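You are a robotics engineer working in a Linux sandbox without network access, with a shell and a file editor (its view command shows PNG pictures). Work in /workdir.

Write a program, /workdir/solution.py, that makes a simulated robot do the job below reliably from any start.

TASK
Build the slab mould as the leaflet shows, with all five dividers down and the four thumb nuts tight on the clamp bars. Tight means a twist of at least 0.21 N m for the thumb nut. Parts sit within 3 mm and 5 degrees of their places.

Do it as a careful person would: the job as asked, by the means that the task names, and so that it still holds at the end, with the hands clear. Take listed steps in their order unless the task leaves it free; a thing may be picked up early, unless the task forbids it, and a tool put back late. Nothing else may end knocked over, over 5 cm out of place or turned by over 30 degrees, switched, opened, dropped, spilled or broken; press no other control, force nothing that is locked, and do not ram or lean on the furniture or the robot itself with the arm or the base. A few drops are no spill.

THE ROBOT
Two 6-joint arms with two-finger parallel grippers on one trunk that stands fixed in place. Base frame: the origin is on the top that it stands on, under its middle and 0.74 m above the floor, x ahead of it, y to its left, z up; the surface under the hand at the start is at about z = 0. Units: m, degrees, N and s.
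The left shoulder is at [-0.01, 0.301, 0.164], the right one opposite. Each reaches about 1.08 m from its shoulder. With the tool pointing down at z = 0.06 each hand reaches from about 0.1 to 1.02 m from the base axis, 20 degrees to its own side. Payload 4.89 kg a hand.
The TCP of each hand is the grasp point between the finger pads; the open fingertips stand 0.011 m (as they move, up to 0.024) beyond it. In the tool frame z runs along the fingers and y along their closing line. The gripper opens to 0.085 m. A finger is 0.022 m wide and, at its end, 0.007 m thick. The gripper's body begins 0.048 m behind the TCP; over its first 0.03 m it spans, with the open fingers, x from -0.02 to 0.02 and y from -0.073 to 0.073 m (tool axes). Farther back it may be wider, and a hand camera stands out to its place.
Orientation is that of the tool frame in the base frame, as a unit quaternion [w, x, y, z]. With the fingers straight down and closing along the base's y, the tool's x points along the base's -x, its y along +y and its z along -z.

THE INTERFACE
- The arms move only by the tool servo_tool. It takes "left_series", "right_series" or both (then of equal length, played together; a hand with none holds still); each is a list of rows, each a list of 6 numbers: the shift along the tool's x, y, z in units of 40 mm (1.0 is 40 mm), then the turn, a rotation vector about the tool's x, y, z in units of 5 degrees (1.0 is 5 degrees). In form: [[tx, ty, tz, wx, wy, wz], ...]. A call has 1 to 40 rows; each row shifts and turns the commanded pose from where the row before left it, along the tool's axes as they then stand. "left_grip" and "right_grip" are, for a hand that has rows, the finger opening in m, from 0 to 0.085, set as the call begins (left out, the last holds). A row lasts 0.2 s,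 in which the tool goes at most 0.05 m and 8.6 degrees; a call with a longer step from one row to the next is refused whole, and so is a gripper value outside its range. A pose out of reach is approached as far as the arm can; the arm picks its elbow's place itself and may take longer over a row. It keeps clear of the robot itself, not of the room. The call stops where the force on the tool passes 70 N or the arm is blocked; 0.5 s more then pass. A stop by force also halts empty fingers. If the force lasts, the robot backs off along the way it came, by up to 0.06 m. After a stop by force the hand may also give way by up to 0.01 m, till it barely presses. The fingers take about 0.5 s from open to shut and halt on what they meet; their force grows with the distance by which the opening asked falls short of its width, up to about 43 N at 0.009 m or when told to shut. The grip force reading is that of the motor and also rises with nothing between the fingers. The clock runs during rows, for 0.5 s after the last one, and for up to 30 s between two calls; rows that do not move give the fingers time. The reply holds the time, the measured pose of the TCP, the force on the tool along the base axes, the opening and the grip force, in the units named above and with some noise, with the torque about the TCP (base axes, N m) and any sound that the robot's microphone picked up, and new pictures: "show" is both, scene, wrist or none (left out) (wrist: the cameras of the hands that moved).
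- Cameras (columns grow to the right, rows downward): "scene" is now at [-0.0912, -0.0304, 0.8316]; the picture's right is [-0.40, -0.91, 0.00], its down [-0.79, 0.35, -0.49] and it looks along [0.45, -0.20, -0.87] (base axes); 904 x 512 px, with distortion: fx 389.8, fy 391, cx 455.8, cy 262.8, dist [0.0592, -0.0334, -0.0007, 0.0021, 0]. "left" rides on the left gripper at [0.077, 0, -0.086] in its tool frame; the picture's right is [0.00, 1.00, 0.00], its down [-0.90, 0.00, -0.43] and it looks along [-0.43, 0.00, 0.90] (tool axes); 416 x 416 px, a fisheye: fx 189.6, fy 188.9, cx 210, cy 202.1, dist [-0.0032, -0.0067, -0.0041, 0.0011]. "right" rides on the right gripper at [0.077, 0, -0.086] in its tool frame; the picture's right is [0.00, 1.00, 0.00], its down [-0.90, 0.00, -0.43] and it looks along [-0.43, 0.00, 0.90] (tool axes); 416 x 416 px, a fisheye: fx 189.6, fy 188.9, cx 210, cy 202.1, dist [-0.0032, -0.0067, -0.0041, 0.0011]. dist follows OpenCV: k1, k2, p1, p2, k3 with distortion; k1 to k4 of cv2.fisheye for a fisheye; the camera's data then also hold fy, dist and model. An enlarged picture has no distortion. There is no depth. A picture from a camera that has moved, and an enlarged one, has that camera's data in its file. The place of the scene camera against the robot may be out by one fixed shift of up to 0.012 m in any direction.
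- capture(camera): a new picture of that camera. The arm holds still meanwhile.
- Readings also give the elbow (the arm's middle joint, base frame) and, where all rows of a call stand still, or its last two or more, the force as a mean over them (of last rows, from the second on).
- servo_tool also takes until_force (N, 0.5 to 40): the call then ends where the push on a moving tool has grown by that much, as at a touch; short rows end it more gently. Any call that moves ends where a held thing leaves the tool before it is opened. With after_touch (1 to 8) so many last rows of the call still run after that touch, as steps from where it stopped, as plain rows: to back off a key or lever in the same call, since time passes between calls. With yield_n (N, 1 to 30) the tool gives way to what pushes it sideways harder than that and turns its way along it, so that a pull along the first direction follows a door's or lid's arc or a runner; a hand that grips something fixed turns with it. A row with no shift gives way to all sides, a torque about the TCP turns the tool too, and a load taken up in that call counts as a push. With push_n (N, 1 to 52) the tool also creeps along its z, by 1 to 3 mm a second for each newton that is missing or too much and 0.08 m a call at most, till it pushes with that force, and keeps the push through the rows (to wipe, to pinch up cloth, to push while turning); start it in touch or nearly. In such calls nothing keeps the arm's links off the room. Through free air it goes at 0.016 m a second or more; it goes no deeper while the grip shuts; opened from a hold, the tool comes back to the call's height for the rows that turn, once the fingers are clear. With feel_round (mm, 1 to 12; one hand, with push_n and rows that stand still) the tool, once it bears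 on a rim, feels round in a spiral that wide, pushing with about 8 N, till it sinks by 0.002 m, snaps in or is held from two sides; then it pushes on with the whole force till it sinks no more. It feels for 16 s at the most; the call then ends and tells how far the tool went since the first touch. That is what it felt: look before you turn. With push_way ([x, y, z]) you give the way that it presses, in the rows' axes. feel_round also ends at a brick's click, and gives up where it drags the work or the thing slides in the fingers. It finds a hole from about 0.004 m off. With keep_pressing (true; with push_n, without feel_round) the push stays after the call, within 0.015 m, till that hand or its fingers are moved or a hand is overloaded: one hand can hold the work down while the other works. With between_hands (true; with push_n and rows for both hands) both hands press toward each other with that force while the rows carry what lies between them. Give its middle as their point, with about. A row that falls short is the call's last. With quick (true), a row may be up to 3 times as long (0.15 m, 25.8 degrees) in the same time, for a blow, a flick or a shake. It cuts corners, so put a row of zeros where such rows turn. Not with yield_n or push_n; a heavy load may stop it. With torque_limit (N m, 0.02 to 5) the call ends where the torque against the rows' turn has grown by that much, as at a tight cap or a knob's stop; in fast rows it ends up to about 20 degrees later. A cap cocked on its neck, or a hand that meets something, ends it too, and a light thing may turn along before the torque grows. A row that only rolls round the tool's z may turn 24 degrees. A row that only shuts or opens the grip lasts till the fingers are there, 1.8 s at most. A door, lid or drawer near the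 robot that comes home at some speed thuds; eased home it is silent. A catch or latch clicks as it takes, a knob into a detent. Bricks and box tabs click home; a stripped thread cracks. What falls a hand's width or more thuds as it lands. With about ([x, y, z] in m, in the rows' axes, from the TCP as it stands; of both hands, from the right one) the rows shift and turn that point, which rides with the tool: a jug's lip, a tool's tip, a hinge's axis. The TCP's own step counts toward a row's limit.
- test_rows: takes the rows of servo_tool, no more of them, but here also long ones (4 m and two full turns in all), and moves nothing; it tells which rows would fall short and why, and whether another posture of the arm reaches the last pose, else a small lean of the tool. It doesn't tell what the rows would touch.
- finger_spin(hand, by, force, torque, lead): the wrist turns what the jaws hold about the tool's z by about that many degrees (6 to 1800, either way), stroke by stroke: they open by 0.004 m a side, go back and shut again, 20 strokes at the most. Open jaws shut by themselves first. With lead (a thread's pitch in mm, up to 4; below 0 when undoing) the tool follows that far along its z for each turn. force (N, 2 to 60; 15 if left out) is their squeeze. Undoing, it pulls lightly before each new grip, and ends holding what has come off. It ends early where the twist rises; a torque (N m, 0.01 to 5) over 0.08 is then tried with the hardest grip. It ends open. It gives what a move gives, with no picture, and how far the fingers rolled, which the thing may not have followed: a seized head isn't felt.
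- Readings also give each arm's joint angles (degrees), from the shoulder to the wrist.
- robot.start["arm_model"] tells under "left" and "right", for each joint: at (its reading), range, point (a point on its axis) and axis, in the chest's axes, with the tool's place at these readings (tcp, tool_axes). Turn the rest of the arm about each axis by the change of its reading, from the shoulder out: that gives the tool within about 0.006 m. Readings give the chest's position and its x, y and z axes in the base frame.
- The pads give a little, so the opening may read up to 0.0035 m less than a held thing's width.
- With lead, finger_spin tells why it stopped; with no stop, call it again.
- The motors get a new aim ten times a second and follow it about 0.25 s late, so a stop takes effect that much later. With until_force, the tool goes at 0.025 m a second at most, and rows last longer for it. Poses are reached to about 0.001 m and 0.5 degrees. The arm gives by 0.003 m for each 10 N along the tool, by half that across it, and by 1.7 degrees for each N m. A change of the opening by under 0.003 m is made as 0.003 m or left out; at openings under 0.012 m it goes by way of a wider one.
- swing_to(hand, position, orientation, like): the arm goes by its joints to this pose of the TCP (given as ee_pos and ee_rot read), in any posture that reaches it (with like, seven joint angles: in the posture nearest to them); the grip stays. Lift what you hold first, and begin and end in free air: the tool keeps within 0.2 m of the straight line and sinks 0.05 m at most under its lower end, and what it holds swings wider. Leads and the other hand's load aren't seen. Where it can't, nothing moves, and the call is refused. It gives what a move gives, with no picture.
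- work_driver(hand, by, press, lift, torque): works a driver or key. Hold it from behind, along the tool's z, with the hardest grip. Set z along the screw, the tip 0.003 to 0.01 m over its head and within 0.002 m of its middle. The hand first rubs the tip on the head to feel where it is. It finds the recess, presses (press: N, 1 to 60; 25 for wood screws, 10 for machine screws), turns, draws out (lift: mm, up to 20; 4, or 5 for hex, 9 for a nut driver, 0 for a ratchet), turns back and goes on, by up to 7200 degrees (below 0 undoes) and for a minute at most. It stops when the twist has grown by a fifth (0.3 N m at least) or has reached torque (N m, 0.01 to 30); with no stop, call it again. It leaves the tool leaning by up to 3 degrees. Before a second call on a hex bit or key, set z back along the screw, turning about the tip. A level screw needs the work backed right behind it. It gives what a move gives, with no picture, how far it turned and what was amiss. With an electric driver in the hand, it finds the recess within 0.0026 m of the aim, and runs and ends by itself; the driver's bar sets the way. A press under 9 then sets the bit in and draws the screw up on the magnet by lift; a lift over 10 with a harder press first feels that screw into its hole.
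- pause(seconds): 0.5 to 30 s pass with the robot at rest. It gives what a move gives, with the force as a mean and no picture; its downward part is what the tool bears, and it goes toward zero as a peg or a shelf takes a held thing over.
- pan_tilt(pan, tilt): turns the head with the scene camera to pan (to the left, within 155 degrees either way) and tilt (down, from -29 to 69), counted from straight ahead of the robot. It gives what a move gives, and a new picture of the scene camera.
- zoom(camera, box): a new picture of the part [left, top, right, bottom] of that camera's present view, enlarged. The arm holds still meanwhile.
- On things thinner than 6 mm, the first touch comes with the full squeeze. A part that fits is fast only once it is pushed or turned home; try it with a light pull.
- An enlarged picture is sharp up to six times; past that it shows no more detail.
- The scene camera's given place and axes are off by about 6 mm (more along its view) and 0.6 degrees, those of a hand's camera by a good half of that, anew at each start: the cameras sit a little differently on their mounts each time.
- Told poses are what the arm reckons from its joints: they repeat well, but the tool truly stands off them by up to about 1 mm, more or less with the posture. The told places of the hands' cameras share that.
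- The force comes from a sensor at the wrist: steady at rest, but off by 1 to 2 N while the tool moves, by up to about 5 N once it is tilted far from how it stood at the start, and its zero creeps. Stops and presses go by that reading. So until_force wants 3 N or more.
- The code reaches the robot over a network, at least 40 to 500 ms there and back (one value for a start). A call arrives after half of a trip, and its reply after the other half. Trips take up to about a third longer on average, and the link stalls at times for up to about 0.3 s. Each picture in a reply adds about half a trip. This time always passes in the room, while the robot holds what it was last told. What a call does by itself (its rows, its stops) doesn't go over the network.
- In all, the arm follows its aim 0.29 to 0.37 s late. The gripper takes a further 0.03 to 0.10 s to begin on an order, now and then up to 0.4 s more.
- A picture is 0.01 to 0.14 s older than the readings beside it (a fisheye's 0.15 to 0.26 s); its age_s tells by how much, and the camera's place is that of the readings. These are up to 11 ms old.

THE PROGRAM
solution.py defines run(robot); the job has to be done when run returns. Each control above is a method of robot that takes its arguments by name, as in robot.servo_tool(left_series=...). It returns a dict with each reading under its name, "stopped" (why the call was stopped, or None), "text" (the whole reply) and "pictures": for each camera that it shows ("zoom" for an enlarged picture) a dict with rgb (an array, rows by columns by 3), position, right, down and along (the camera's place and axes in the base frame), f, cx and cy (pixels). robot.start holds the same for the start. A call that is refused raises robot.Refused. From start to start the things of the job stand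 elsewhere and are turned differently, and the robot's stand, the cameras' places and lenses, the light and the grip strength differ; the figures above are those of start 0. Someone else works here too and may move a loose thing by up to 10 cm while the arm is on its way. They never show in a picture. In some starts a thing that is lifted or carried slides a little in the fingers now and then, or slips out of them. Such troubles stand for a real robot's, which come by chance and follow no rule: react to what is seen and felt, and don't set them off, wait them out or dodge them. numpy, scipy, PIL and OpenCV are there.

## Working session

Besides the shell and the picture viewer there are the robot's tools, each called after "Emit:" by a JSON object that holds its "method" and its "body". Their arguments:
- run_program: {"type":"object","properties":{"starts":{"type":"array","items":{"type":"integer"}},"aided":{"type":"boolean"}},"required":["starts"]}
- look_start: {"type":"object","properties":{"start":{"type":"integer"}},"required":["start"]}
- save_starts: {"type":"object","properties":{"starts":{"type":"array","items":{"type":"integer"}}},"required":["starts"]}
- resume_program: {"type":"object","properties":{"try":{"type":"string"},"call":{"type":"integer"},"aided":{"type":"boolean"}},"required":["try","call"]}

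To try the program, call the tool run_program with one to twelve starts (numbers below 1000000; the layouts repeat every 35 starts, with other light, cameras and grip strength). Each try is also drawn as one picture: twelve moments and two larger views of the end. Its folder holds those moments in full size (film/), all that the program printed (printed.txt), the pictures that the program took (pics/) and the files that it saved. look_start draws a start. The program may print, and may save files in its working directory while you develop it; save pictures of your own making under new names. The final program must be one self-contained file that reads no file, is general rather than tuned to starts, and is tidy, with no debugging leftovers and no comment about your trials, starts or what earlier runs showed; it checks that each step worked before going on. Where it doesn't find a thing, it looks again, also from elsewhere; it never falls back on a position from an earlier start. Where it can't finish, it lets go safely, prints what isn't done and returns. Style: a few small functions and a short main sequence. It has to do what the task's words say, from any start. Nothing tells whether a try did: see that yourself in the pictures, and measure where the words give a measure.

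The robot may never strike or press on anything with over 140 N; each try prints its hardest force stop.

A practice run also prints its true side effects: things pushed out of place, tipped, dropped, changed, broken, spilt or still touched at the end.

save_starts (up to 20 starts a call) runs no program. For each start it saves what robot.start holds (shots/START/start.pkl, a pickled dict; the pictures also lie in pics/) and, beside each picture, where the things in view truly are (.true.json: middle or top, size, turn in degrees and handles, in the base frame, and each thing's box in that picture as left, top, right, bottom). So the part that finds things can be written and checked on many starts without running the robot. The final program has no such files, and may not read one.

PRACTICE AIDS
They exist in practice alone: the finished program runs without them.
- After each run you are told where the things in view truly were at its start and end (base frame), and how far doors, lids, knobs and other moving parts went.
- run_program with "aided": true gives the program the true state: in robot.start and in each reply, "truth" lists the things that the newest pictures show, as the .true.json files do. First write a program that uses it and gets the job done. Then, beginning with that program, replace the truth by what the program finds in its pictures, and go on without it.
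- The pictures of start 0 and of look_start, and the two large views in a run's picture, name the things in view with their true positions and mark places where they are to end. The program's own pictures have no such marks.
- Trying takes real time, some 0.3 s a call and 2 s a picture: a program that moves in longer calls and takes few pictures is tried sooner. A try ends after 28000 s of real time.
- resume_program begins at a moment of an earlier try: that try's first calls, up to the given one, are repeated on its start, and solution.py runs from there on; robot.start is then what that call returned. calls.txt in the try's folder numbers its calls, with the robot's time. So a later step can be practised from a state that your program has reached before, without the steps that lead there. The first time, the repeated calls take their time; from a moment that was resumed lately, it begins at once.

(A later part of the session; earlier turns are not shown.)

```bash
cd /workdir; wc -l src/*.py dev/*.py; cat src/10_parts.py src/15_body.py
```

```text
   133 src/10_parts.py
   104 src/15_body.py
   169 src/20_fit.py
   104 src/25_find.py
   101 src/30_arm.py
   143 src/35_bench.py
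   198 src/40_plan.py
    58 src/45_look.py
   394 src/50_job.py
    17 dev/a1.py
    26 dev/a2.py
    13 dev/a3.py
    20 dev/a4.py
    18 dev/c0.py
    16 dev/c1.py
  1516 dev/core.py
    19 dev/d0.py
    28 dev/d1.py
    52 dev/e0.py
   157 dev/e1.py
     6 dev/ed.py
    11 dev/h0.py
   112 dev/hook.py
    11 dev/ins.py
    19 dev/kin.py
    26 dev/layouts.py
    56 dev/lib0.py
    87 dev/mock.py
    16 dev/mont.py
    86 dev/p1.py
    19 dev/p2.py
    10 dev/rec.py
    17 dev/rooms.py
    24 dev/rv.py
    29 dev/s0.py
    28 dev/s1.py
    12 dev/sh.py
    17 dev/sm.py
    14 dev/t.py
     6 dev/t1.py
    12 dev/u0.py
    13 dev/u1.py
    29 dev/u2.py
    20 dev/v0.py
    29 dev/why.py
     5 dev/x1.py
  4000 total
"""Build the slab mould: side boards, end boards, dividers, clamp bars, thumb nuts.

Lengths are in metres and angles in degrees. A pose is a 4 x 4 matrix in the robot's base frame. A part's own
frame lies in the middle of its underside, x along it and z up. A hand's frame is its tool frame turned so that
z points up when the fingers point down; its camera then sits on the -x side.
"""
import itertools
from collections import namedtuple
from functools import cached_property

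import cv2
import numpy as np
from numpy.linalg import inv, norm
from scipy.ndimage import distance_transform_edt
from scipy.optimize import linear_sum_assignment
from scipy.spatial.transform import Rotation

MM = 1e-3


# ---------------------------------------------------------------- poses

def pose(x=0., y=0., z=0., yaw=0., pitch=0., roll=0.):
    (ca, cb, cc), (sa, sb, sc) = np.cos(np.radians([yaw, pitch, roll])), np.sin(np.radians([yaw, pitch, roll]))
    return np.array([[ca * cb, ca * sb * sc - sa * cc, ca * sb * cc + sa * sc, x],
                     [sa * cb, sa * sb * sc + ca * cc, sa * sb * cc - ca * sc, y],
                     [-sb, cb * sc, cb * cc, z],
                     [0., 0., 0., 1.]])


def frame(axes, origin):
    T = np.eye(4)
    T[:3, :3], T[:3, 3] = axes, origin
    return T


def apply(T, points):
    return np.asarray(points) @ T[:3, :3].T + T[:3, 3]


def raised(T, dz):
    return pose(z=dz) @ T


def yaw_of(T):
    return np.degrees(np.arctan2(T[1, 0], T[0, 0]))


def tilt_of(T):
    return np.degrees(np.arccos(np.clip(T[2, 2], -1, 1)))


def wrap(angle, period=360):
    return (angle + period / 2) % period - period / 2


def gap(A, B):
    """Distance and angle between two poses."""
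    return norm(A[:3, 3] - B[:3, 3]), np.degrees(Rotation.from_matrix(A[:3, :3].T @ B[:3, :3]).magnitude())


# ---------------------------------------------------------------- the parts

def strokes(corners, step=7, closed=True):
    """A polygon (mm) cut into short strokes of five points each (m)."""
    corners, out = np.array(corners, float), []
    for a, b in zip(corners, np.roll(corners, -1, 0) if closed else corners[1:]):
        n = max(1, round(norm(b - a) / step))
        out += [a + (b - a) * ((i + np.linspace(.2, .8, 5)) / n)[:, None] for i in range(n)]
    return np.array(out) * MM


def ring(x, y, z, radius, count=12):
    turn = (np.arange(count)[:, None] + np.linspace(.2, .8, 5)) * 2 * np.pi / count
    return np.stack([x + radius * np.cos(turn), y + radius * np.sin(turn), z + 0 * turn], -1) * MM


def top_face(length, width, z, grooves=()):
    """Outline of a top face with grooves (x, width, depth) in its +y side."""
    x, y = length / 2, width / 2
    corners = [(x, -y, z), (-x, -y, z), (-x, 0, z), (-x, y, z)]
    for at, wide, deep in grooves:
        a, b = at - wide / 2, at + wide / 2
        corners += [(a, y, z), (a, y - deep, z), (b, y - deep, z), (b, y, z)]
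    return strokes(corners + [(x, y, z), (x, 0, z)])


class Kind:
    """A kind of part: how many there are, their size, their tint and the edges by which they are known."""

    def __init__(self, name, count, size, tint, edges, foot=0):
        self.name, self.count, self.tint, self.edges = name, count, tint, np.concatenate(edges)
        self.size, self.foot = np.array(size) * MM, foot * MM
        self.length, self.width, self.height = self.size

    def box(self, T):
        return T @ pose(z=self.height / 2), self.size / 2


SIDE_GROOVES = [(-123, 13.6, 4.8), (-58.5, 4.6, 3.8), (0, 4.6, 3.8), (58.5, 4.6, 3.8), (123, 13.6, 4.8)]
BASE = Kind("base", 1, (300, 232, 16), "pale", [top_face(299.3, 231.3, 16)])
SIDE = Kind("side board", 2, (286, 26, 50), "wood",
            [top_face(286, 26, 50, SIDE_GROOVES), ring(-123, -2, 50, 4.8), ring(123, -2, 50, 4.8)])
END = Kind("end board", 2, (176, 12, 50), "wood", [top_face(176, 12, 50, [(-28, 4.6, 3.8), (28, 4.6, 3.8)])])
LONG = Kind("long divider", 2, (240, 3, 44), "pale", [
    top_face(b - a, 3, 44) + [(a + b) / 2 * MM, 0, 0]
    for a, b in ((-120, -60.8), (-56.2, -2.3), (2.3, 56.2), (60.8, 120))], foot=6)
CROSS = Kind("cross divider", 3, (174, 3, 44), "blue", [top_face(174, 3, 44)], foot=6)
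BAR = Kind("clamp bar", 2, (226, 24, 12), "brown", [top_face(226, 24, 12), ring(-99, 0, 12, 4.8), ring(99, 0, 12, 4.8)])
NUT = Kind("thumb nut", 4, (30, 30, 17), "dark", [ring(0, 0, 17, 14.6, 24), ring(0, 0, 17, 4.6, 16)])
ORDER = (SIDE, END, LONG, CROSS, BAR, NUT)

STUD_TOP, RIM = .092, .066
STUDS = np.array([(x, y, 0.) for x in (-.123, .123) for y in (-.099, .099)])
SEATS = {SIDE: [pose(0, -.097, .016), pose(0, .097, .016, 180)],
         END: [pose(-.123, 0, .016, -90), pose(.123, 0, .016, 90)],
         LONG: [pose(0, y, .016) for y in (-.028, .028)],
         CROSS: [pose(x, 0, .016, 90) for x in (0, -.0585, .0585)],
         BAR: [pose(x, 0, RIM, 90) for x in (-.123, .123)],
         NUT: [pose(x, y, .078) for x, y, _ in STUDS]}


class Part:
    def __init__(self, kind, T):
        self.kind, self.pose = kind, T
        self.slot = None    # which of its kind's seats it has taken
        self.seat = None    # its pose on the base, once it is built in

    @property
    def box(self):
        return self.kind.box(self.pose)


# ---------------------------------------------------------------- the robot's body as balls

TIP = 25 * MM    # how far nearly shut fingers reach below the hand's origin
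NO_LOAD = np.empty((0, 4))
POLE = np.array([(0, 0, .04, .052)] + [(-.22 * max(0, z - .1), 0, z, .032) for z in np.arange(.09, .7, .04)]
                + [(-.1, 0, .82, .1)])


def hand_balls(opening):
    """Balls (x, y, z, radius) that fill the gripper, in the hand's frame; the last two are its camera."""
    w, up = opening / 2 / MM, 12 * (opening / .085) ** 2.5
    finger = [(x, w + 3.5, up - 20.5, 4.5) for x in (-7, 0, 7)]
    finger += [(x, w + 6.5, up + z, 7.5) for x in (-5, 5) for z in (-12, 0, 12)]
    finger += [(x, y, z, 13) for x in (-6, 6) for y, z in ((w + 20, up + 27), (w / 2 + 36, 50), (w / 5 + 49, 71))]
    finger += [(x, w * .7 + 7, 40, 14) for x in (-9, 9)]
    rest = [(0, 0, 76, 36), (0, 0, 110, 46), (0, 0, 150, 46), (0, 0, 195, 48), (0, 0, 242, 58),
            (-83, 0, 104, 22), (-55, 0, 125, 22)]
    return np.array([(x, s * y, z, r) for s in (-1, 1) for x, y, z, r in finger] + rest) * MM


def part_balls(kind):
    """Balls that fill a part, in its own frame."""
    r = max(kind.width / 2, .008)
    xs = np.linspace(-1, 1, 1 + int(kind.length / .032) * 2) * (kind.length / 2 - r)
    zs = (.008, kind.height - .008) if kind.height > .02 else (kind.height / 2,)
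    return np.array([(x, 0, z, r + .005) for x in xs for z in zs])


def carried(T, balls):
    """Balls of a moving frame at each of its poses."""
    T = np.asarray(T)
    centres = balls[:, :3] @ np.swapaxes(T[..., :3, :3], -1, -2) + T[..., None, :3, 3]
    return np.concatenate([centres, balls[:, 3:] + 0 * centres[..., :1]], -1)


def ball_overlap(a, b):
    """How deep two sets of balls cut into each other, for each pose."""
    square = (a[..., None, :3] ** 2).sum(-1) + (b[..., None, :, :3] ** 2).sum(-1)
    apart = np.sqrt(abs(square - 2 * a[..., :3] @ np.swapaxes(b[..., :3], -1, -2)))
    return (a[..., None, 3] + b[..., None, :, 3] - apart).max((-1, -2))


def box_overlap(balls, boxes):
    """How deep balls cut into boxes (pose, half size), for each pose."""
    deepest = np.full(len(balls), -1.)
    low, high = (balls[..., :3] - balls[..., 3:]).min(0), (balls[..., :3] + balls[..., 3:]).max(0)
    for T, half in boxes:
        extent = abs(T[:3, :3]) @ half + .05
        near = balls[:, ((low < T[:3, 3] + extent) & (high > T[:3, 3] - extent)).all(1)]
        out = abs((near[..., :3] - T[:3, 3]) @ T[:3, :3]) - half
        apart = np.sqrt((np.maximum(out, 0) ** 2).sum(-1)) + np.minimum(out.max(-1), 0)
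        deepest = np.maximum(deepest, (near[..., 3] - apart).max(-1, initial=-1))
    return deepest


class Linkage:
    """Where an arm's links are for given poses of its hand, with the elbow up."""

    def __init__(self, shoulder):
        self.shoulder, self.sign = shoulder, -np.sign(shoulder[1])
        self.column = np.array([(*shoulder - [0, 0, drop], .086) for drop in (0, .05, .1, .15)])

    def heading(self, hands):
        wrist = hands[..., :3, 3] + .242 * hands[..., :3, 2] - self.shoulder
        aside = np.arcsin(np.minimum(1, .127 / norm(wrist[..., :2], axis=-1)))
        return np.degrees(np.arctan2(wrist[..., 1], wrist[..., 0]) - self.sign * aside)

    def twist(self, hands):
        """How far the hand is turned against the arm."""
        return wrap(np.degrees(np.arctan2(hands[..., 1, 0], hands[..., 0, 0])) - self.heading(hands))

    def links(self, hands):
        """Balls of the wrist, of the forearm and of the upper arm, and how far each pose is out of range."""
        turn = np.radians(self.heading(hands))
        ahead = np.stack([np.cos(turn), np.sin(turn), 0 * turn], 1)
        aside = self.sign * np.cross([0, 0, 1], ahead)
        wrist = hands[:, :3, 3] + .242 * hands[:, :3, 2]
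        pin = self.sign * np.cross(aside, hands[:, :3, 2])
        pin /= norm(pin, axis=1)[:, None] + 1e-9
        corner = wrist - .1 * pin
        end = corner - .127 * aside
        span = norm(end - self.shoulder, axis=1)
        rise = (np.arctan2(end[:, 2] - self.shoulder[2], ((end - self.shoulder) * ahead).sum(1))
                + np.arccos(np.clip((.425 ** 2 + span ** 2 - .392 ** 2) / (.85 * span), -1, 1)))
        upper = ahead * np.cos(rise)[:, None] + np.outer(np.sin(rise), [0, 0, 1])
        elbow, top = self.shoulder + .425 * upper, self.shoulder + .137 * aside
        roll = np.degrees(np.arccos(np.clip((pin * hands[:, :3, 0]).sum(1), -1, 1)))
        excess = np.max([span - .808, .125 - span, .165 - norm((wrist - self.shoulder)[:, :2], axis=1),
                         (roll - 168) * 2 * MM], 0)
        groups = ([(wrist - .05 * pin, .05), (corner, .058), (corner - .045 * aside, .058), (end + .04 * aside, .058)],
                  [(end + (elbow - end) * s, .062 + .015 * s) for s in np.linspace(0, 1, 7)],
                  [(top + upper * s, .088) for s in (0, .03, .06, .1, .15, .22, .32, .425)])
        return *[np.stack([np.c_[c, r + 0 * span] for c, r in group], 1) for group in groups], excess

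    def balls(self, hands, opening, load=NO_LOAD):
        """The balls of load, hand and arm at each pose, and how far the arm there is in its own way."""
        hands = np.asarray(hands)
        wrist, forearm, upper, excess = self.links(hands)
        outer = np.concatenate([carried(hands, np.r_[load, hand_balls(opening)]), wrist], 1)
        every = np.concatenate([outer, forearm, upper], 1)
        return every, np.max([excess, ball_overlap(outer, upper) + .008, ball_overlap(outer, self.column) + .008,
                              ball_overlap(every, POLE) + .005], 0)
```

```bash
cd /workdir; cat src/30_arm.py src/35_bench.py
```

```text
# ---------------------------------------------------------------- driving an arm

TOOL = np.diag([-1., 1., -1., 1.])


class Trouble(Exception):
    """A step did not go as it should."""


class NoWay(Trouble):
    """An arm cannot get where it is needed."""


def between(A, B, step=.048, turn=8.3):
    """Poses along the straight way from A to B, B included."""
    spin = Rotation.from_matrix(A[:3, :3].T @ B[:3, :3]).as_rotvec()
    count = int(max(1, np.ceil(gap(A, B)[0] / step), np.ceil(np.degrees(norm(spin)) / turn)))
    return [frame(A[:3, :3] @ Rotation.from_rotvec(spin * s).as_matrix(), A[:3, 3] + (B - A)[:3, 3] * s)
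            for s in np.arange(1, count + 1) / count]


class Arm:
    """One arm with its gripper and camera. aim is the commanded pose of the hand, pose the measured one."""

    def __init__(self, robot, side, readings):
        self.robot, self.side, self.readings, self.other = robot, side, readings, None
        self.linkage = Linkage(np.add(readings["arm_model"][side]["point"][0], readings["chest position"]))
        self.aim = self.pose
        self.bracket = inv(self.pose) @ camera_pose(readings["pictures"][side])
        self.mount = np.eye(4)    # where the camera truly is, from where it is told to be
        self.held, self.hold = None, None    # the part in the fingers and its pose in the hand's frame
        self.errand = None    # what is to be done with that part

    def reading(self, name):
        return np.array(self.readings[f"{self.side}_{name}"], float)

    @property
    def pose(self):
        w, x, y, z = self.reading("ee_rot")
        return frame(Rotation.from_quat([x, y, z, w]).as_matrix(), self.reading("ee_pos")) @ TOOL

    @property
    def opening(self):
        return float(np.clip(self.reading("gripper_width"), 0, .085))

    @property
    def load(self):
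        return carried(self.hold, part_balls(self.held.kind)) if self.held else NO_LOAD

    def feels(self, kind):
        """Whether the fingers stand as far apart as such a part is wide."""
        return max(kind.width - .004, .0012) < self.opening < kind.width + .004

    def body(self):
        return np.r_[self.linkage.balls([self.pose], self.opening)[0][0], self.linkage.column]

    def rows(self, poses):
        steps = [TOOL @ inv(A) @ B @ TOOL for A, B in zip([self.aim, *poses], poses)]
        return [[*map(float, S[:3, 3] / .04), *map(float, Rotation.from_matrix(S[:3, :3]).as_rotvec(degrees=True) / 5)]
                for S in steps]

    def follow(self, poses, grip=None, **options):
        """Send the hand through the poses. Returns why it stopped early, or None."""
        if grip is not None:
            options[f"{self.side}_grip"] = float(min(grip, .085))
        for i in range(0, len(poses), 40):
            start, end = self.aim, poses[i:i + 40][-1]
            reply = self.robot.servo_tool(**{f"{self.side}_series": self.rows(poses[i:i + 40])}, **options)
            self.readings.update(reply)
            stop = reply["stopped"] or ("out of reach" if "out of reach" in reply["text"] else None)
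            if stop and "row's line" in stop:
                way = (end - start)[:3, 3]
                self.aim = pose(*way * (way @ (self.pose - end)[:3, 3]) / (way @ way + 1e-12)) @ end
            else:
                self.aim = self.pose if stop or "push_n" in options else end
            if stop:
                return stop
        return None

    def move(self, *goals, rest=0, **options):
        poses = [T for A, B in zip([self.aim, *goals], goals) for T in between(A, B)]
        return self.follow(poses + poses[-1:] * rest, **options)

    def grip(self, opening):
        self.follow([self.aim], grip=opening)

    def look(self):
        """A picture taken with the hand at rest."""
        self.follow([self.aim], show="wrist")
        view = View(self.readings["pictures"][self.side], self)
        shift, turn = gap(view.hand, self.aim)
        if shift > 1.5 * MM or turn > .6:
            self.aim = view.hand
        return view

    def zoom(self, view, point, half=35):
        u, v = np.clip(view.project(point), half, np.array(view.rgb.shape[1::-1]) - half).astype(int).tolist()
        reply = self.robot.zoom(camera=self.side, box=[u - half, v - half, u + half, v + half])
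        return View(reply["pictures"]["zoom"], self)


# ---------------------------------------------------------------- what is known of the table

VOXEL, GRID_CORNER, GRID_SHAPE = .01, np.array([-.1, -1.1, .005]), (90, 200, 30)


def clutter_distance(views, boxes):
    """For each voxel over the table, how far it is from coloured things other than the boxes."""
    index = np.indices(GRID_SHAPE[:2] + (14,)).reshape(3, -1).T
    for view in views:
        index = index[view.sample(view.tints["coloured"], GRID_CORNER + index * VOXEL) != 0]
    points, votes = GRID_CORNER + index * VOXEL, 0
    for view in views:
        eye = view.camera[:3, 3]
        known = hidden(eye, 2 * points - eye, [(T, half + .012) for T, half in boxes])
        votes = votes + (view.sample(view.tints["coloured"], points) == 1) * ~known
    free = np.ones(GRID_SHAPE, bool)
    free[tuple(index[votes >= 3].T)] = free[-1, -1, 0] = False
    return distance_transform_edt(free) * VOXEL


class Bench:
    """The arms, the base, the parts, the walls and whatever else is in the way."""

    def __init__(self, robot):
        self.readings = dict(robot.start)
        left, right = self.arms = [Arm(robot, side, self.readings) for side in ("left", "right")]
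        left.other, right.other = right, left
        self.base, self.parts, self.room, self.clutter = None, [], [], np.ones(GRID_SHAPE)
        self.rack = {}       # for each divider, the piece of the rack that it stood in
        self.bumps = []      # boxes for unseen things that the fingers have met
        self.mistakes = []   # places where a closer look showed no part
        self.rounds = itertools.count()

    def loose(self, kind=None):
        return [part for part in self.parts if part.seat is None and kind in (None, part.kind)]

    def built(self, kind=None):
        return [part for part in self.parts if part.seat is not None and kind in (None, part.kind)]

    def open_slots(self, kind):
        return [slot for slot in range(kind.count) if slot not in [part.slot for part in self.built(kind)]]

    def move_base(self, T):
        self.base.pose = T
        for part in self.built():
            part.pose = T @ part.seat

    def put(self, part, T):
        part.pose = T
        if part.kind.foot:
            self.rack[part] = T @ pose(z=.012 - part.kind.foot), np.array([.05, .0165, .012])

    def surroundings(self, *but):
        """Boxes of everything but the mould, held parts and the parts named."""
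        but = [*but, *(arm.held for arm in self.arms)]
        return [part.box for part in self.loose() if part not in but] + self.room + [*self.rack.values()]

    def boxes(self, *but):
        if not self.base:
            return []
        studs = [(self.base.pose @ pose(x, y, STUD_TOP / 2), np.array([.004, .004, STUD_TOP / 2])) for x, y, _ in STUDS]
        return self.surroundings(*but) + studs + [part.box for part in [self.base] + self.built() if part not in but]

    def overlap(self, balls, boxes):
        """How deep balls cut into the boxes or into the clutter, for each pose."""
        index = np.clip(np.round((balls[..., :3] - GRID_CORNER) / VOXEL).astype(int), 0, np.array(GRID_SHAPE) - 1)
        clutter = balls[..., 3] + VOXEL - self.clutter[tuple(np.moveaxis(index, -1, 0))]
        return np.maximum(box_overlap(balls, boxes + self.bumps) + MM, clutter.max(-1))

    def vacant(self, kind, T, *but):
        """Whether a part could stand there, with all else where it is."""
        return box_overlap(carried([T], part_balls(kind) * [1, 1, 1, 0]), [
            (S, half + .004) for S, half in self.room + [p.box for p in [self.base] + self.parts if p not in but]])[0] < 0

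    def take_stock(self, views):
        """Find all loose parts anew."""
        self.parts = self.built() + [arm.held for arm in self.arms if arm.held]
        self.bumps, self.rack = [], {part: box for part, box in self.rack.items() if part in self.parts}
        for kind in (SIDE, LONG, CROSS, BAR, END, NUT):
            found = sightings(views, kind, self.boxes() if kind is NUT else self.room)
            for T in sorted(found, key=lambda T: sum(gap(T, wrong)[0] < .02 for wrong in self.mistakes)):
                if sum(part.kind is kind for part in self.parts) < kind.count and self.vacant(kind, T):
                    self.parts.append(Part(kind, T))
                    self.put(self.parts[-1], T)
        self.clutter = clutter_distance(views, self.boxes())

    def confirm(self, view, part, doubt=.006, least=.8):
        """Measure a loose part where it is thought to be. Returns whether it is there."""
        T, share = locate(view, part.kind, part.pose, self.boxes(part), doubt)
        if share > .8:
            self.put(part, T)
        return share > least

    def track(self, view, part):
        """Find a loose part that may have been moved. Returns whether it was found."""
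        found = [T for trust, T in spot(view, part.kind, self.room)
                 if trust > .6 and gap(T, part.pose)[0] < .16
                 and all(gap(T, other.pose)[0] > .012 for other in self.parts if other is not part)
                 and self.vacant(part.kind, T, *self.loose())]
        if found:
            T = min(found, key=lambda T: gap(T, part.pose)[0])
            turned = part.kind not in (SIDE, END) and gap(T, part.pose)[1] > 90
            self.put(part, T @ pose(yaw=180 * turned))
        return bool(found) and self.confirm(view, part, .002)

    def refresh(self, view, target):
        """Bring a part and its neighbours up to date from a close picture. Returns whether the part is there."""
        for part in self.loose():
            points = apply(part.pose, part.kind.edges[:, 2])
            if part is not target and gap(part.pose, view.told)[0] < .27 and view.sees(points, self.boxes(part)).mean() > .7:
                self.confirm(view, part) or self.track(view, part)
        return self.track(view, target) or target.kind is NUT and self.confirm(view, target)

    def measure_mould(self, view, boxes=(), doubt=0.):
        """Measure where the mould stands, then each board on it. Returns the share of its edges that is borne out."""
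        edges = np.concatenate([BASE.edges] + [apply(part.seat, part.kind.edges) for part in self.built()])
        T, share = fit([view], edges, self.base.pose, dict(x=.005, y=.005, z=.0005, yaw=2), self.boxes() + list(boxes),
                       dict(x=doubt, y=doubt, yaw=300 * doubt) if doubt else None)
        if share > .7:
            self.move_base(T)
            for part in self.built(SIDE) + self.built(END) + self.built(LONG):
                S, good = fit([view], part.kind.edges, part.pose, dict(x=.0005, y=.0005, yaw=.25),
                              self.boxes(part) + list(boxes), reaches=(2, 2))
                if good > .7:
                    part.seat = inv(T) @ S
            self.move_base(raised(T, -T[2, 3]))
        return share

    def track_mould(self, view, boxes=()):
        """Find the mould, which may have been moved. Returns whether it was found."""
        before = self.base.pose
        if self.measure_mould(view, boxes) > .8 or self.measure_mould(view, boxes, .012) > .75:
            return True
        guesses = [T for _, T in spot(view, BASE)] + [
            T @ inv(part.seat) for part in self.built(SIDE) for _, T in spot(view, SIDE, foot=BASE.height)]
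        for T in guesses:
            self.move_base(T @ pose(yaw=180 * (gap(T, before)[1] > 90)))
            if gap(T, before)[0] < .2 and self.measure_mould(view, boxes, .004) > .8:
                return True
        self.move_base(before)
        return False
```

```bash
cd /workdir; cat src/40_plan.py src/45_look.py
```

```text
# ---------------------------------------------------------------- ways through the air

TOO_RISKY = 3.    # a cost of 1 stands for touching, and each further 1 for a millimetre of overlap
CRUISE = .125     # the height at which a hand or its load passes over the things on the table
HIGH = .38        # the height of a hand that looks over the table or waits


def price(depth, margin):
    return np.clip(1 + depth / margin, 0, 1) + np.maximum(depth, 0) / MM


def risk(bench, arm, hands, opening, load=NO_LOAD, part=None, margin=.005, others=None):
    """The cost of each pose of a hand. With a part named, that part and the load may touch things."""
    balls, own = arm.linkage.balls(hands, opening, load)
    others = arm.other.linkage.column if others is None else others
    things = bench.overlap(balls[:, len(load) if part else 0:], bench.boxes(part))
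    return np.maximum(price(things, margin), price(3 * np.maximum(own, ball_overlap(balls, others) + .008), .075))


def around(arm, radius, bearing, z, yaw, pitch=0., roll=0.):
    """A hand's pose, given from the arm's column."""
    x, y, _ = arm.linkage.shoulder
    return pose(x + radius * np.cos(np.radians(bearing)), y + radius * np.sin(np.radians(bearing)), z, yaw, pitch, roll)


def polar(arm, T):
    """The arguments of around for a pose, with the yaw unwound as the wrist has it."""
    x, y, _ = T[:3, 3] - arm.linkage.shoulder
    _, pitch, roll = Rotation.from_matrix(T[:3, :3]).as_euler("ZYX", degrees=True)
    yaw = arm.linkage.heading(T) + arm.linkage.twist(T)
    return np.array([np.hypot(x, y), np.degrees(np.arctan2(y, x)), T[2, 3], yaw, pitch, roll])


def ways(arm, start, goal, height):
    """Ways from start to goal, the plainest first: up, round the arm's column, down."""
    a, b = polar(arm, start), polar(arm, goal)
    for extra, radius, early in itertools.product((0, .08, .2, .35), (None, .36, .43, .5, .28), (None, 1, 0)):
        stops = np.array([a, a, a, a, b, b, b, b])
        stops[1:7, 2] = np.maximum(stops[1:7, 2], height + extra)
        if radius:
            stops[2:6, 0] = radius
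        if early is not None:
            stops[3:5, 3:] = (b if early else a)[3:]
        way = []
        for p, q in zip(stops, stops[1:]):
            out, turn, up = (q - p)[:3]
            count = int(np.ceil(max(norm([out, np.radians(turn) * max(p[0], q[0]), up]) / .047, norm((q - p)[3:]) / 8)))
            way += [around(arm, *p + (q - p) * (i + 1) / count) for i in range(count)]
        yield way or [goal]


def route(bench, arm, start, goal, opening, load=NO_LOAD, others=None):
    """The safest way from start to goal, as (cost, poses)."""
    hang = max([TIP] + [T[2, 3] - z + r - .005 for T in (start, goal) for *_, z, r in carried(T, load)])
    first, last = risk(bench, arm, [start, goal], opening, load, margin=.025, others=others)
    best = np.inf, np.inf, None
    for way in ways(arm, start, goal, CRUISE + hang):
        dense = [T for A, B in zip([start, *way], way) for T in between(A, B, .025, 9)]
        costs = risk(bench, arm, dense, opening, load, margin=.025, others=others)
        score = costs.max() + .3 * costs.mean() + .004 * len(way)
        if score < best[0]:
            best = score, costs.max(), way
        if costs.max() < max(first, last, .2) + .1:
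            break
    return max(last, best[1] - max(0, first - 1)), best[2]


def stand_aside(bench, arm, swept):
    """Move the idle arm out of the space (balls) that the other one needs."""
    swept = swept[np.unique(np.round(swept / .02), axis=0, return_index=True)[1]]
    spots = np.array([arm.aim] + [around(arm, radius, bearing, z, bearing - 20 * arm.linkage.sign)
                                  for radius in (.3, .42) for bearing in range(-100, 101, 10) for z in (HIGH, .62)])
    crowding = price(ball_overlap(arm.linkage.balls(spots, arm.opening, arm.load)[0], swept) + .008, .04)
    costs = crowding + risk(bench, arm, spots, arm.opening, arm.load, margin=.03) + norm(
        spots[:, :3, 3] - arm.aim[:3, 3], axis=1) / 2
    if crowding[0] < .2:
        return
    for i in np.argsort(costs)[:30]:
        if i == 0:
            break
        cost, way = route(bench, arm, arm.aim, spots[i], arm.opening, arm.load, arm.other.body())
        if cost < TOO_RISKY:
            travel(arm, way)
            break


def travel(arm, way, **options):
    stop = arm.move(*way, **options)
    if stop:
        raise Trouble(f"the {arm.side} arm was stopped on its way ({stop})")


def go(bench, arm, goal, then=(), grip=None):
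    """Take a hand to a pose in free air, with the other arm clear of that and of the poses that follow."""
    opening = max(arm.opening, grip or 0)
    cost, way = route(bench, arm, arm.aim, goal, opening, arm.load)
    if cost < TOO_RISKY:
        stand_aside(bench, arm.other, arm.linkage.balls([*way, *then], opening, arm.load)[0].reshape(-1, 4))
        cost, way = route(bench, arm, arm.aim, goal, opening, arm.load, arm.other.body())
    if cost >= TOO_RISKY:
        raise NoWay(f"the {arm.side} arm has no free way")
    travel(arm, way, grip=grip)


# ---------------------------------------------------------------- choosing grips

LOOK, LOOK_OPENING = .085, .06    # how far back from its grip a hand looks at a part, and how wide open
Grip = namedtuple("Grip", "cost arm part hand opening hold")    # hand: its pose in the part's frame; hold: the reverse
Plan = namedtuple("Plan", "cost grip slot turn opening")


def holds(kind, leaning=False, makeshift=False):
    """Ways to hold a part, as (cost, pose of the hand in the part's frame). Makeshift ones serve only to take it
    out of a tight spot."""
    offsets = [x for x in (0, .029, -.029, .056, -.056, .075, -.075) if abs(x) < (.3 + .05 * leaning) * kind.length]
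    pitches = (0, 12, -12, 24, -24, 36, -36) if makeshift or leaning and kind is not NUT else (0,)
    rolls = (0, 6, -6, 12, -12) if makeshift and kind in (BAR, NUT) else (0,)
    flips, z = ((0,), .012) if kind is NUT else ((0, 180), max(kind.height - .014, .0105))
    return [(abs(x) / .05 + abs(pitch - 3) / 25 + abs(roll) / 8,
             pose(x, 0, z + (.15 * abs(pitch) + .25 * abs(roll)) * MM, flip, pitch, roll) @ pose(z=TIP - .008))
            for x, flip, pitch, roll in itertools.product(offsets, flips, pitches, rolls)]


def site_costs(bench, arm, part, hands):
    """Cost and finger opening for each pose of a hand that takes or leaves a part."""
    hands, width = np.array(hands), part.kind.width
    openings = width + np.array([.014, .007] if width > .01 else [.014])
    low = np.array([risk(bench, arm, hands, opening, part=part) + .4 * i for i, opening in enumerate(openings)])
    back = [risk(bench, arm, hands @ pose(z=z), opening, part=part)
            for z, opening in ((.025, openings[-1]), (LOOK, LOOK_OPENING))]
    return np.max([low.min(0), *back], 0) + abs(arm.linkage.twist(hands)) / 400, openings[low.argmin(0)]


def grips(bench, arm, part, options):
    """The best grip on a part for each way to hold it."""
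    spins = [pose(yaw=yaw) for yaw in (range(0, 360, 15) if part.kind is NUT else (0,))]
    hands = np.array([[spin @ G for spin in spins] for _, G in options])
    costs, openings = [a.reshape(hands.shape[:2]) for a in site_costs(bench, arm, part, part.pose @ hands.reshape(-1, 4, 4))]
    return [Grip(cost + costs[i, j], arm, part, hands[i, j], openings[i, j], inv(G))
            for i, (j, (cost, G)) in enumerate(zip(costs.argmin(1), options))]


def easy_grips(bench, part, arms):
    """The grips by which a part can be got hold of at all, the best first."""
    found = [grip for arm in arms for grip in grips(bench, arm, part, holds(part.kind, True, True))]
    return sorted((grip for grip in found if grip.cost < 2 * TOO_RISKY), key=lambda grip: grip.cost)


def plans(bench, arm, parts, slots, leaning):
    """For each part and slot, the ways in which an arm can take the one to the other."""
    kind = parts[0].kind
    options = holds(kind, leaning)
    turns = {SIDE: (0,), END: (0,), NUT: range(0, 360, 20)}.get(kind, (0, 180))
    takes = {part: grips(bench, arm, part, options) for part in parts}
    for slot in slots:
        ends = [(i, turn) for i in range(len(options)) for turn in turns]
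        seat = bench.base.pose @ SEATS[kind][slot]
        costs, openings = site_costs(bench, arm, Part(kind, seat), [seat @ pose(yaw=turn) @ options[i][1] for i, turn in ends])
        if kind is NUT:    # the hand needs room to turn on clockwise
            costs += np.mean([np.minimum(np.roll(costs, step), 3) for step in range(1, 9)], 0)
        for part, ((i, turn), cost, opening) in itertools.product(parts, zip(ends, costs, openings)):
            distance = gap(arm.aim, part.pose)[0] + gap(part.pose, seat)[0]
            yield Plan(takes[part][i].cost + cost + distance / 3, takes[part][i], slot, turn, opening)


def over(T):
    return raised(T, CRUISE - T[2, 3])


def carrying_cost(bench, grip, T):
    """What it costs, beyond the grips, to carry a part to a pose."""
    arm, part = grip.arm, grip.part
    load = carried(grip.hold, part_balls(part.kind))
    start, goal = part.pose @ grip.hand @ pose(z=LOOK), over(T) @ inv(grip.hold)
    ends = risk(bench, arm, [start, goal, T @ inv(grip.hold)], part.kind.width, load, part).max()
    return max(0, (ends if ends > TOO_RISKY else max(ends, route(bench, arm, start, goal, part.kind.width, load)[0])) - .8)


def best_plan(bench, parts, slots, arms, upright=False):
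    """The next part to build in, chosen so that the other parts of its kind can follow."""
    best = {}
    for leaning in (False, True):
        found = sorted((plan for arm in arms for plan in plans(bench, arm, parts, slots, leaning)), key=lambda p: p.cost)
        for pair in itertools.product(parts, slots):
            for plan in [plan for plan in found if (plan.grip.part, plan.slot) == pair][:12]:
                if pair in best and plan.cost > best[pair].cost - .2:
                    break
                if plan.cost < 2 * TOO_RISKY:
                    seat = bench.base.pose @ SEATS[parts[0].kind][plan.slot] @ pose(yaw=plan.turn)
                    plan = plan._replace(cost=plan.cost + carrying_cost(bench, plan.grip, seat))
                best[pair] = min(best.get(pair, plan), plan, key=lambda p: p.cost)
        table = [[min(best[part, slot].cost, 8 + best[part, slot].cost / 1e3) for slot in slots] for part in parts]
        chosen = [best[parts[i], slots[j]] for i, j in zip(*linear_sum_assignment(table))]
        if max(plan.cost for plan in chosen) < 2 or upright or parts[0].kind is NUT:
            break
    return min(chosen, key=lambda plan: plan.cost)


# ---------------------------------------------------------------- looking round

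def peek(bench, arm, goals):
    """A picture from the first of the poses that the hand can get to, as a list of one or none."""
    for goal in goals:
        try:
            go(bench, arm, goal, grip=None if arm.held else .085)
            return [arm.look()]
        except NoWay:
            continue
    return []


def find_base_and_room(bench, views):
    if not bench.base:
        bench.base = next((Part(BASE, T) for T in sightings(views, BASE)), None)
    if bench.base and len(bench.room) < 4:
        bench.room = find_room(views, bench.base.pose)


def look_round(bench):
    """Pictures from high over the whole table, each round from slightly different places."""
    left, right = bench.arms
    shift, views = .15 * (next(bench.rounds) * .38 % 1), []
    for arm in bench.arms:
        views += peek(bench, arm, [pose(*arm.aim[:2, 3], HIGH)])
    for x, y in ((.32, 0), (.46, .15), (.32, .28), (.44, .42)):
        views += peek(bench, left, [pose(x + more, y - shift / 2, HIGH) for more in (0, .08)])
    find_base_and_room(bench, views)
    for x, y in ((.34, -.12), (.46, -.27), (.36, -.42), (.46, -.57), (.36, -.72), (.46, -.82)):
        if y + shift > (bench.base.pose[1, 3] if bench.base else 0) - .42:
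            views += peek(bench, right, [pose(x + more, y + shift, HIGH) for more in (0, .08, -.08)])
            find_base_and_room(bench, views)
    if not bench.base:
        raise Trouble("the base is not to be seen")
    return views


def calibrate(bench, arm):
    """Find how a hand's camera sits on its mount, from pictures of the base taken with the hand turned."""
    radius, bearing, *_ = polar(arm, bench.base.pose)
    views = []
    for twist, z, aside in ((-80, .2, .04), (0, .16, -.04), (80, .22, .02)):
        yaw = bearing + twist - 10 * arm.linkage.sign
        views += peek(bench, arm, [around(arm, np.clip(radius, .32 + more, .8 - more), bearing + swing, z + more, yaw)
                                   @ pose(.04, aside) for swing in (0, 20, -20) for more in (0, .06, .12)])
    if len(views) < 2 or not bench.track_mould(views[-1]):
        raise Trouble("the base is not where it was")
    mount, base = arm.mount, bench.base.pose
    looks = [(view, lambda x, camera=view.camera, edges=BASE.edges[view.sees(apply(base, BASE.edges[:, 2]), bench.boxes())]:
              apply(inv(camera @ pose(*x[:6])) @ base @ pose(x[6], x[7], 0, x[8]), edges)) for view in views]
    x, good = refine(looks, [.004] * 3 + [.4] * 3 + [.005, .005, 2], (12, 8, 5, 3, 2, 2))
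    if good.mean() < .85:
        raise Trouble("the pictures of the base do not agree")
    arm.mount = mount @ pose(*x[:6])
    bench.move_base(base @ pose(x[6], x[7], 0, x[8]))
```

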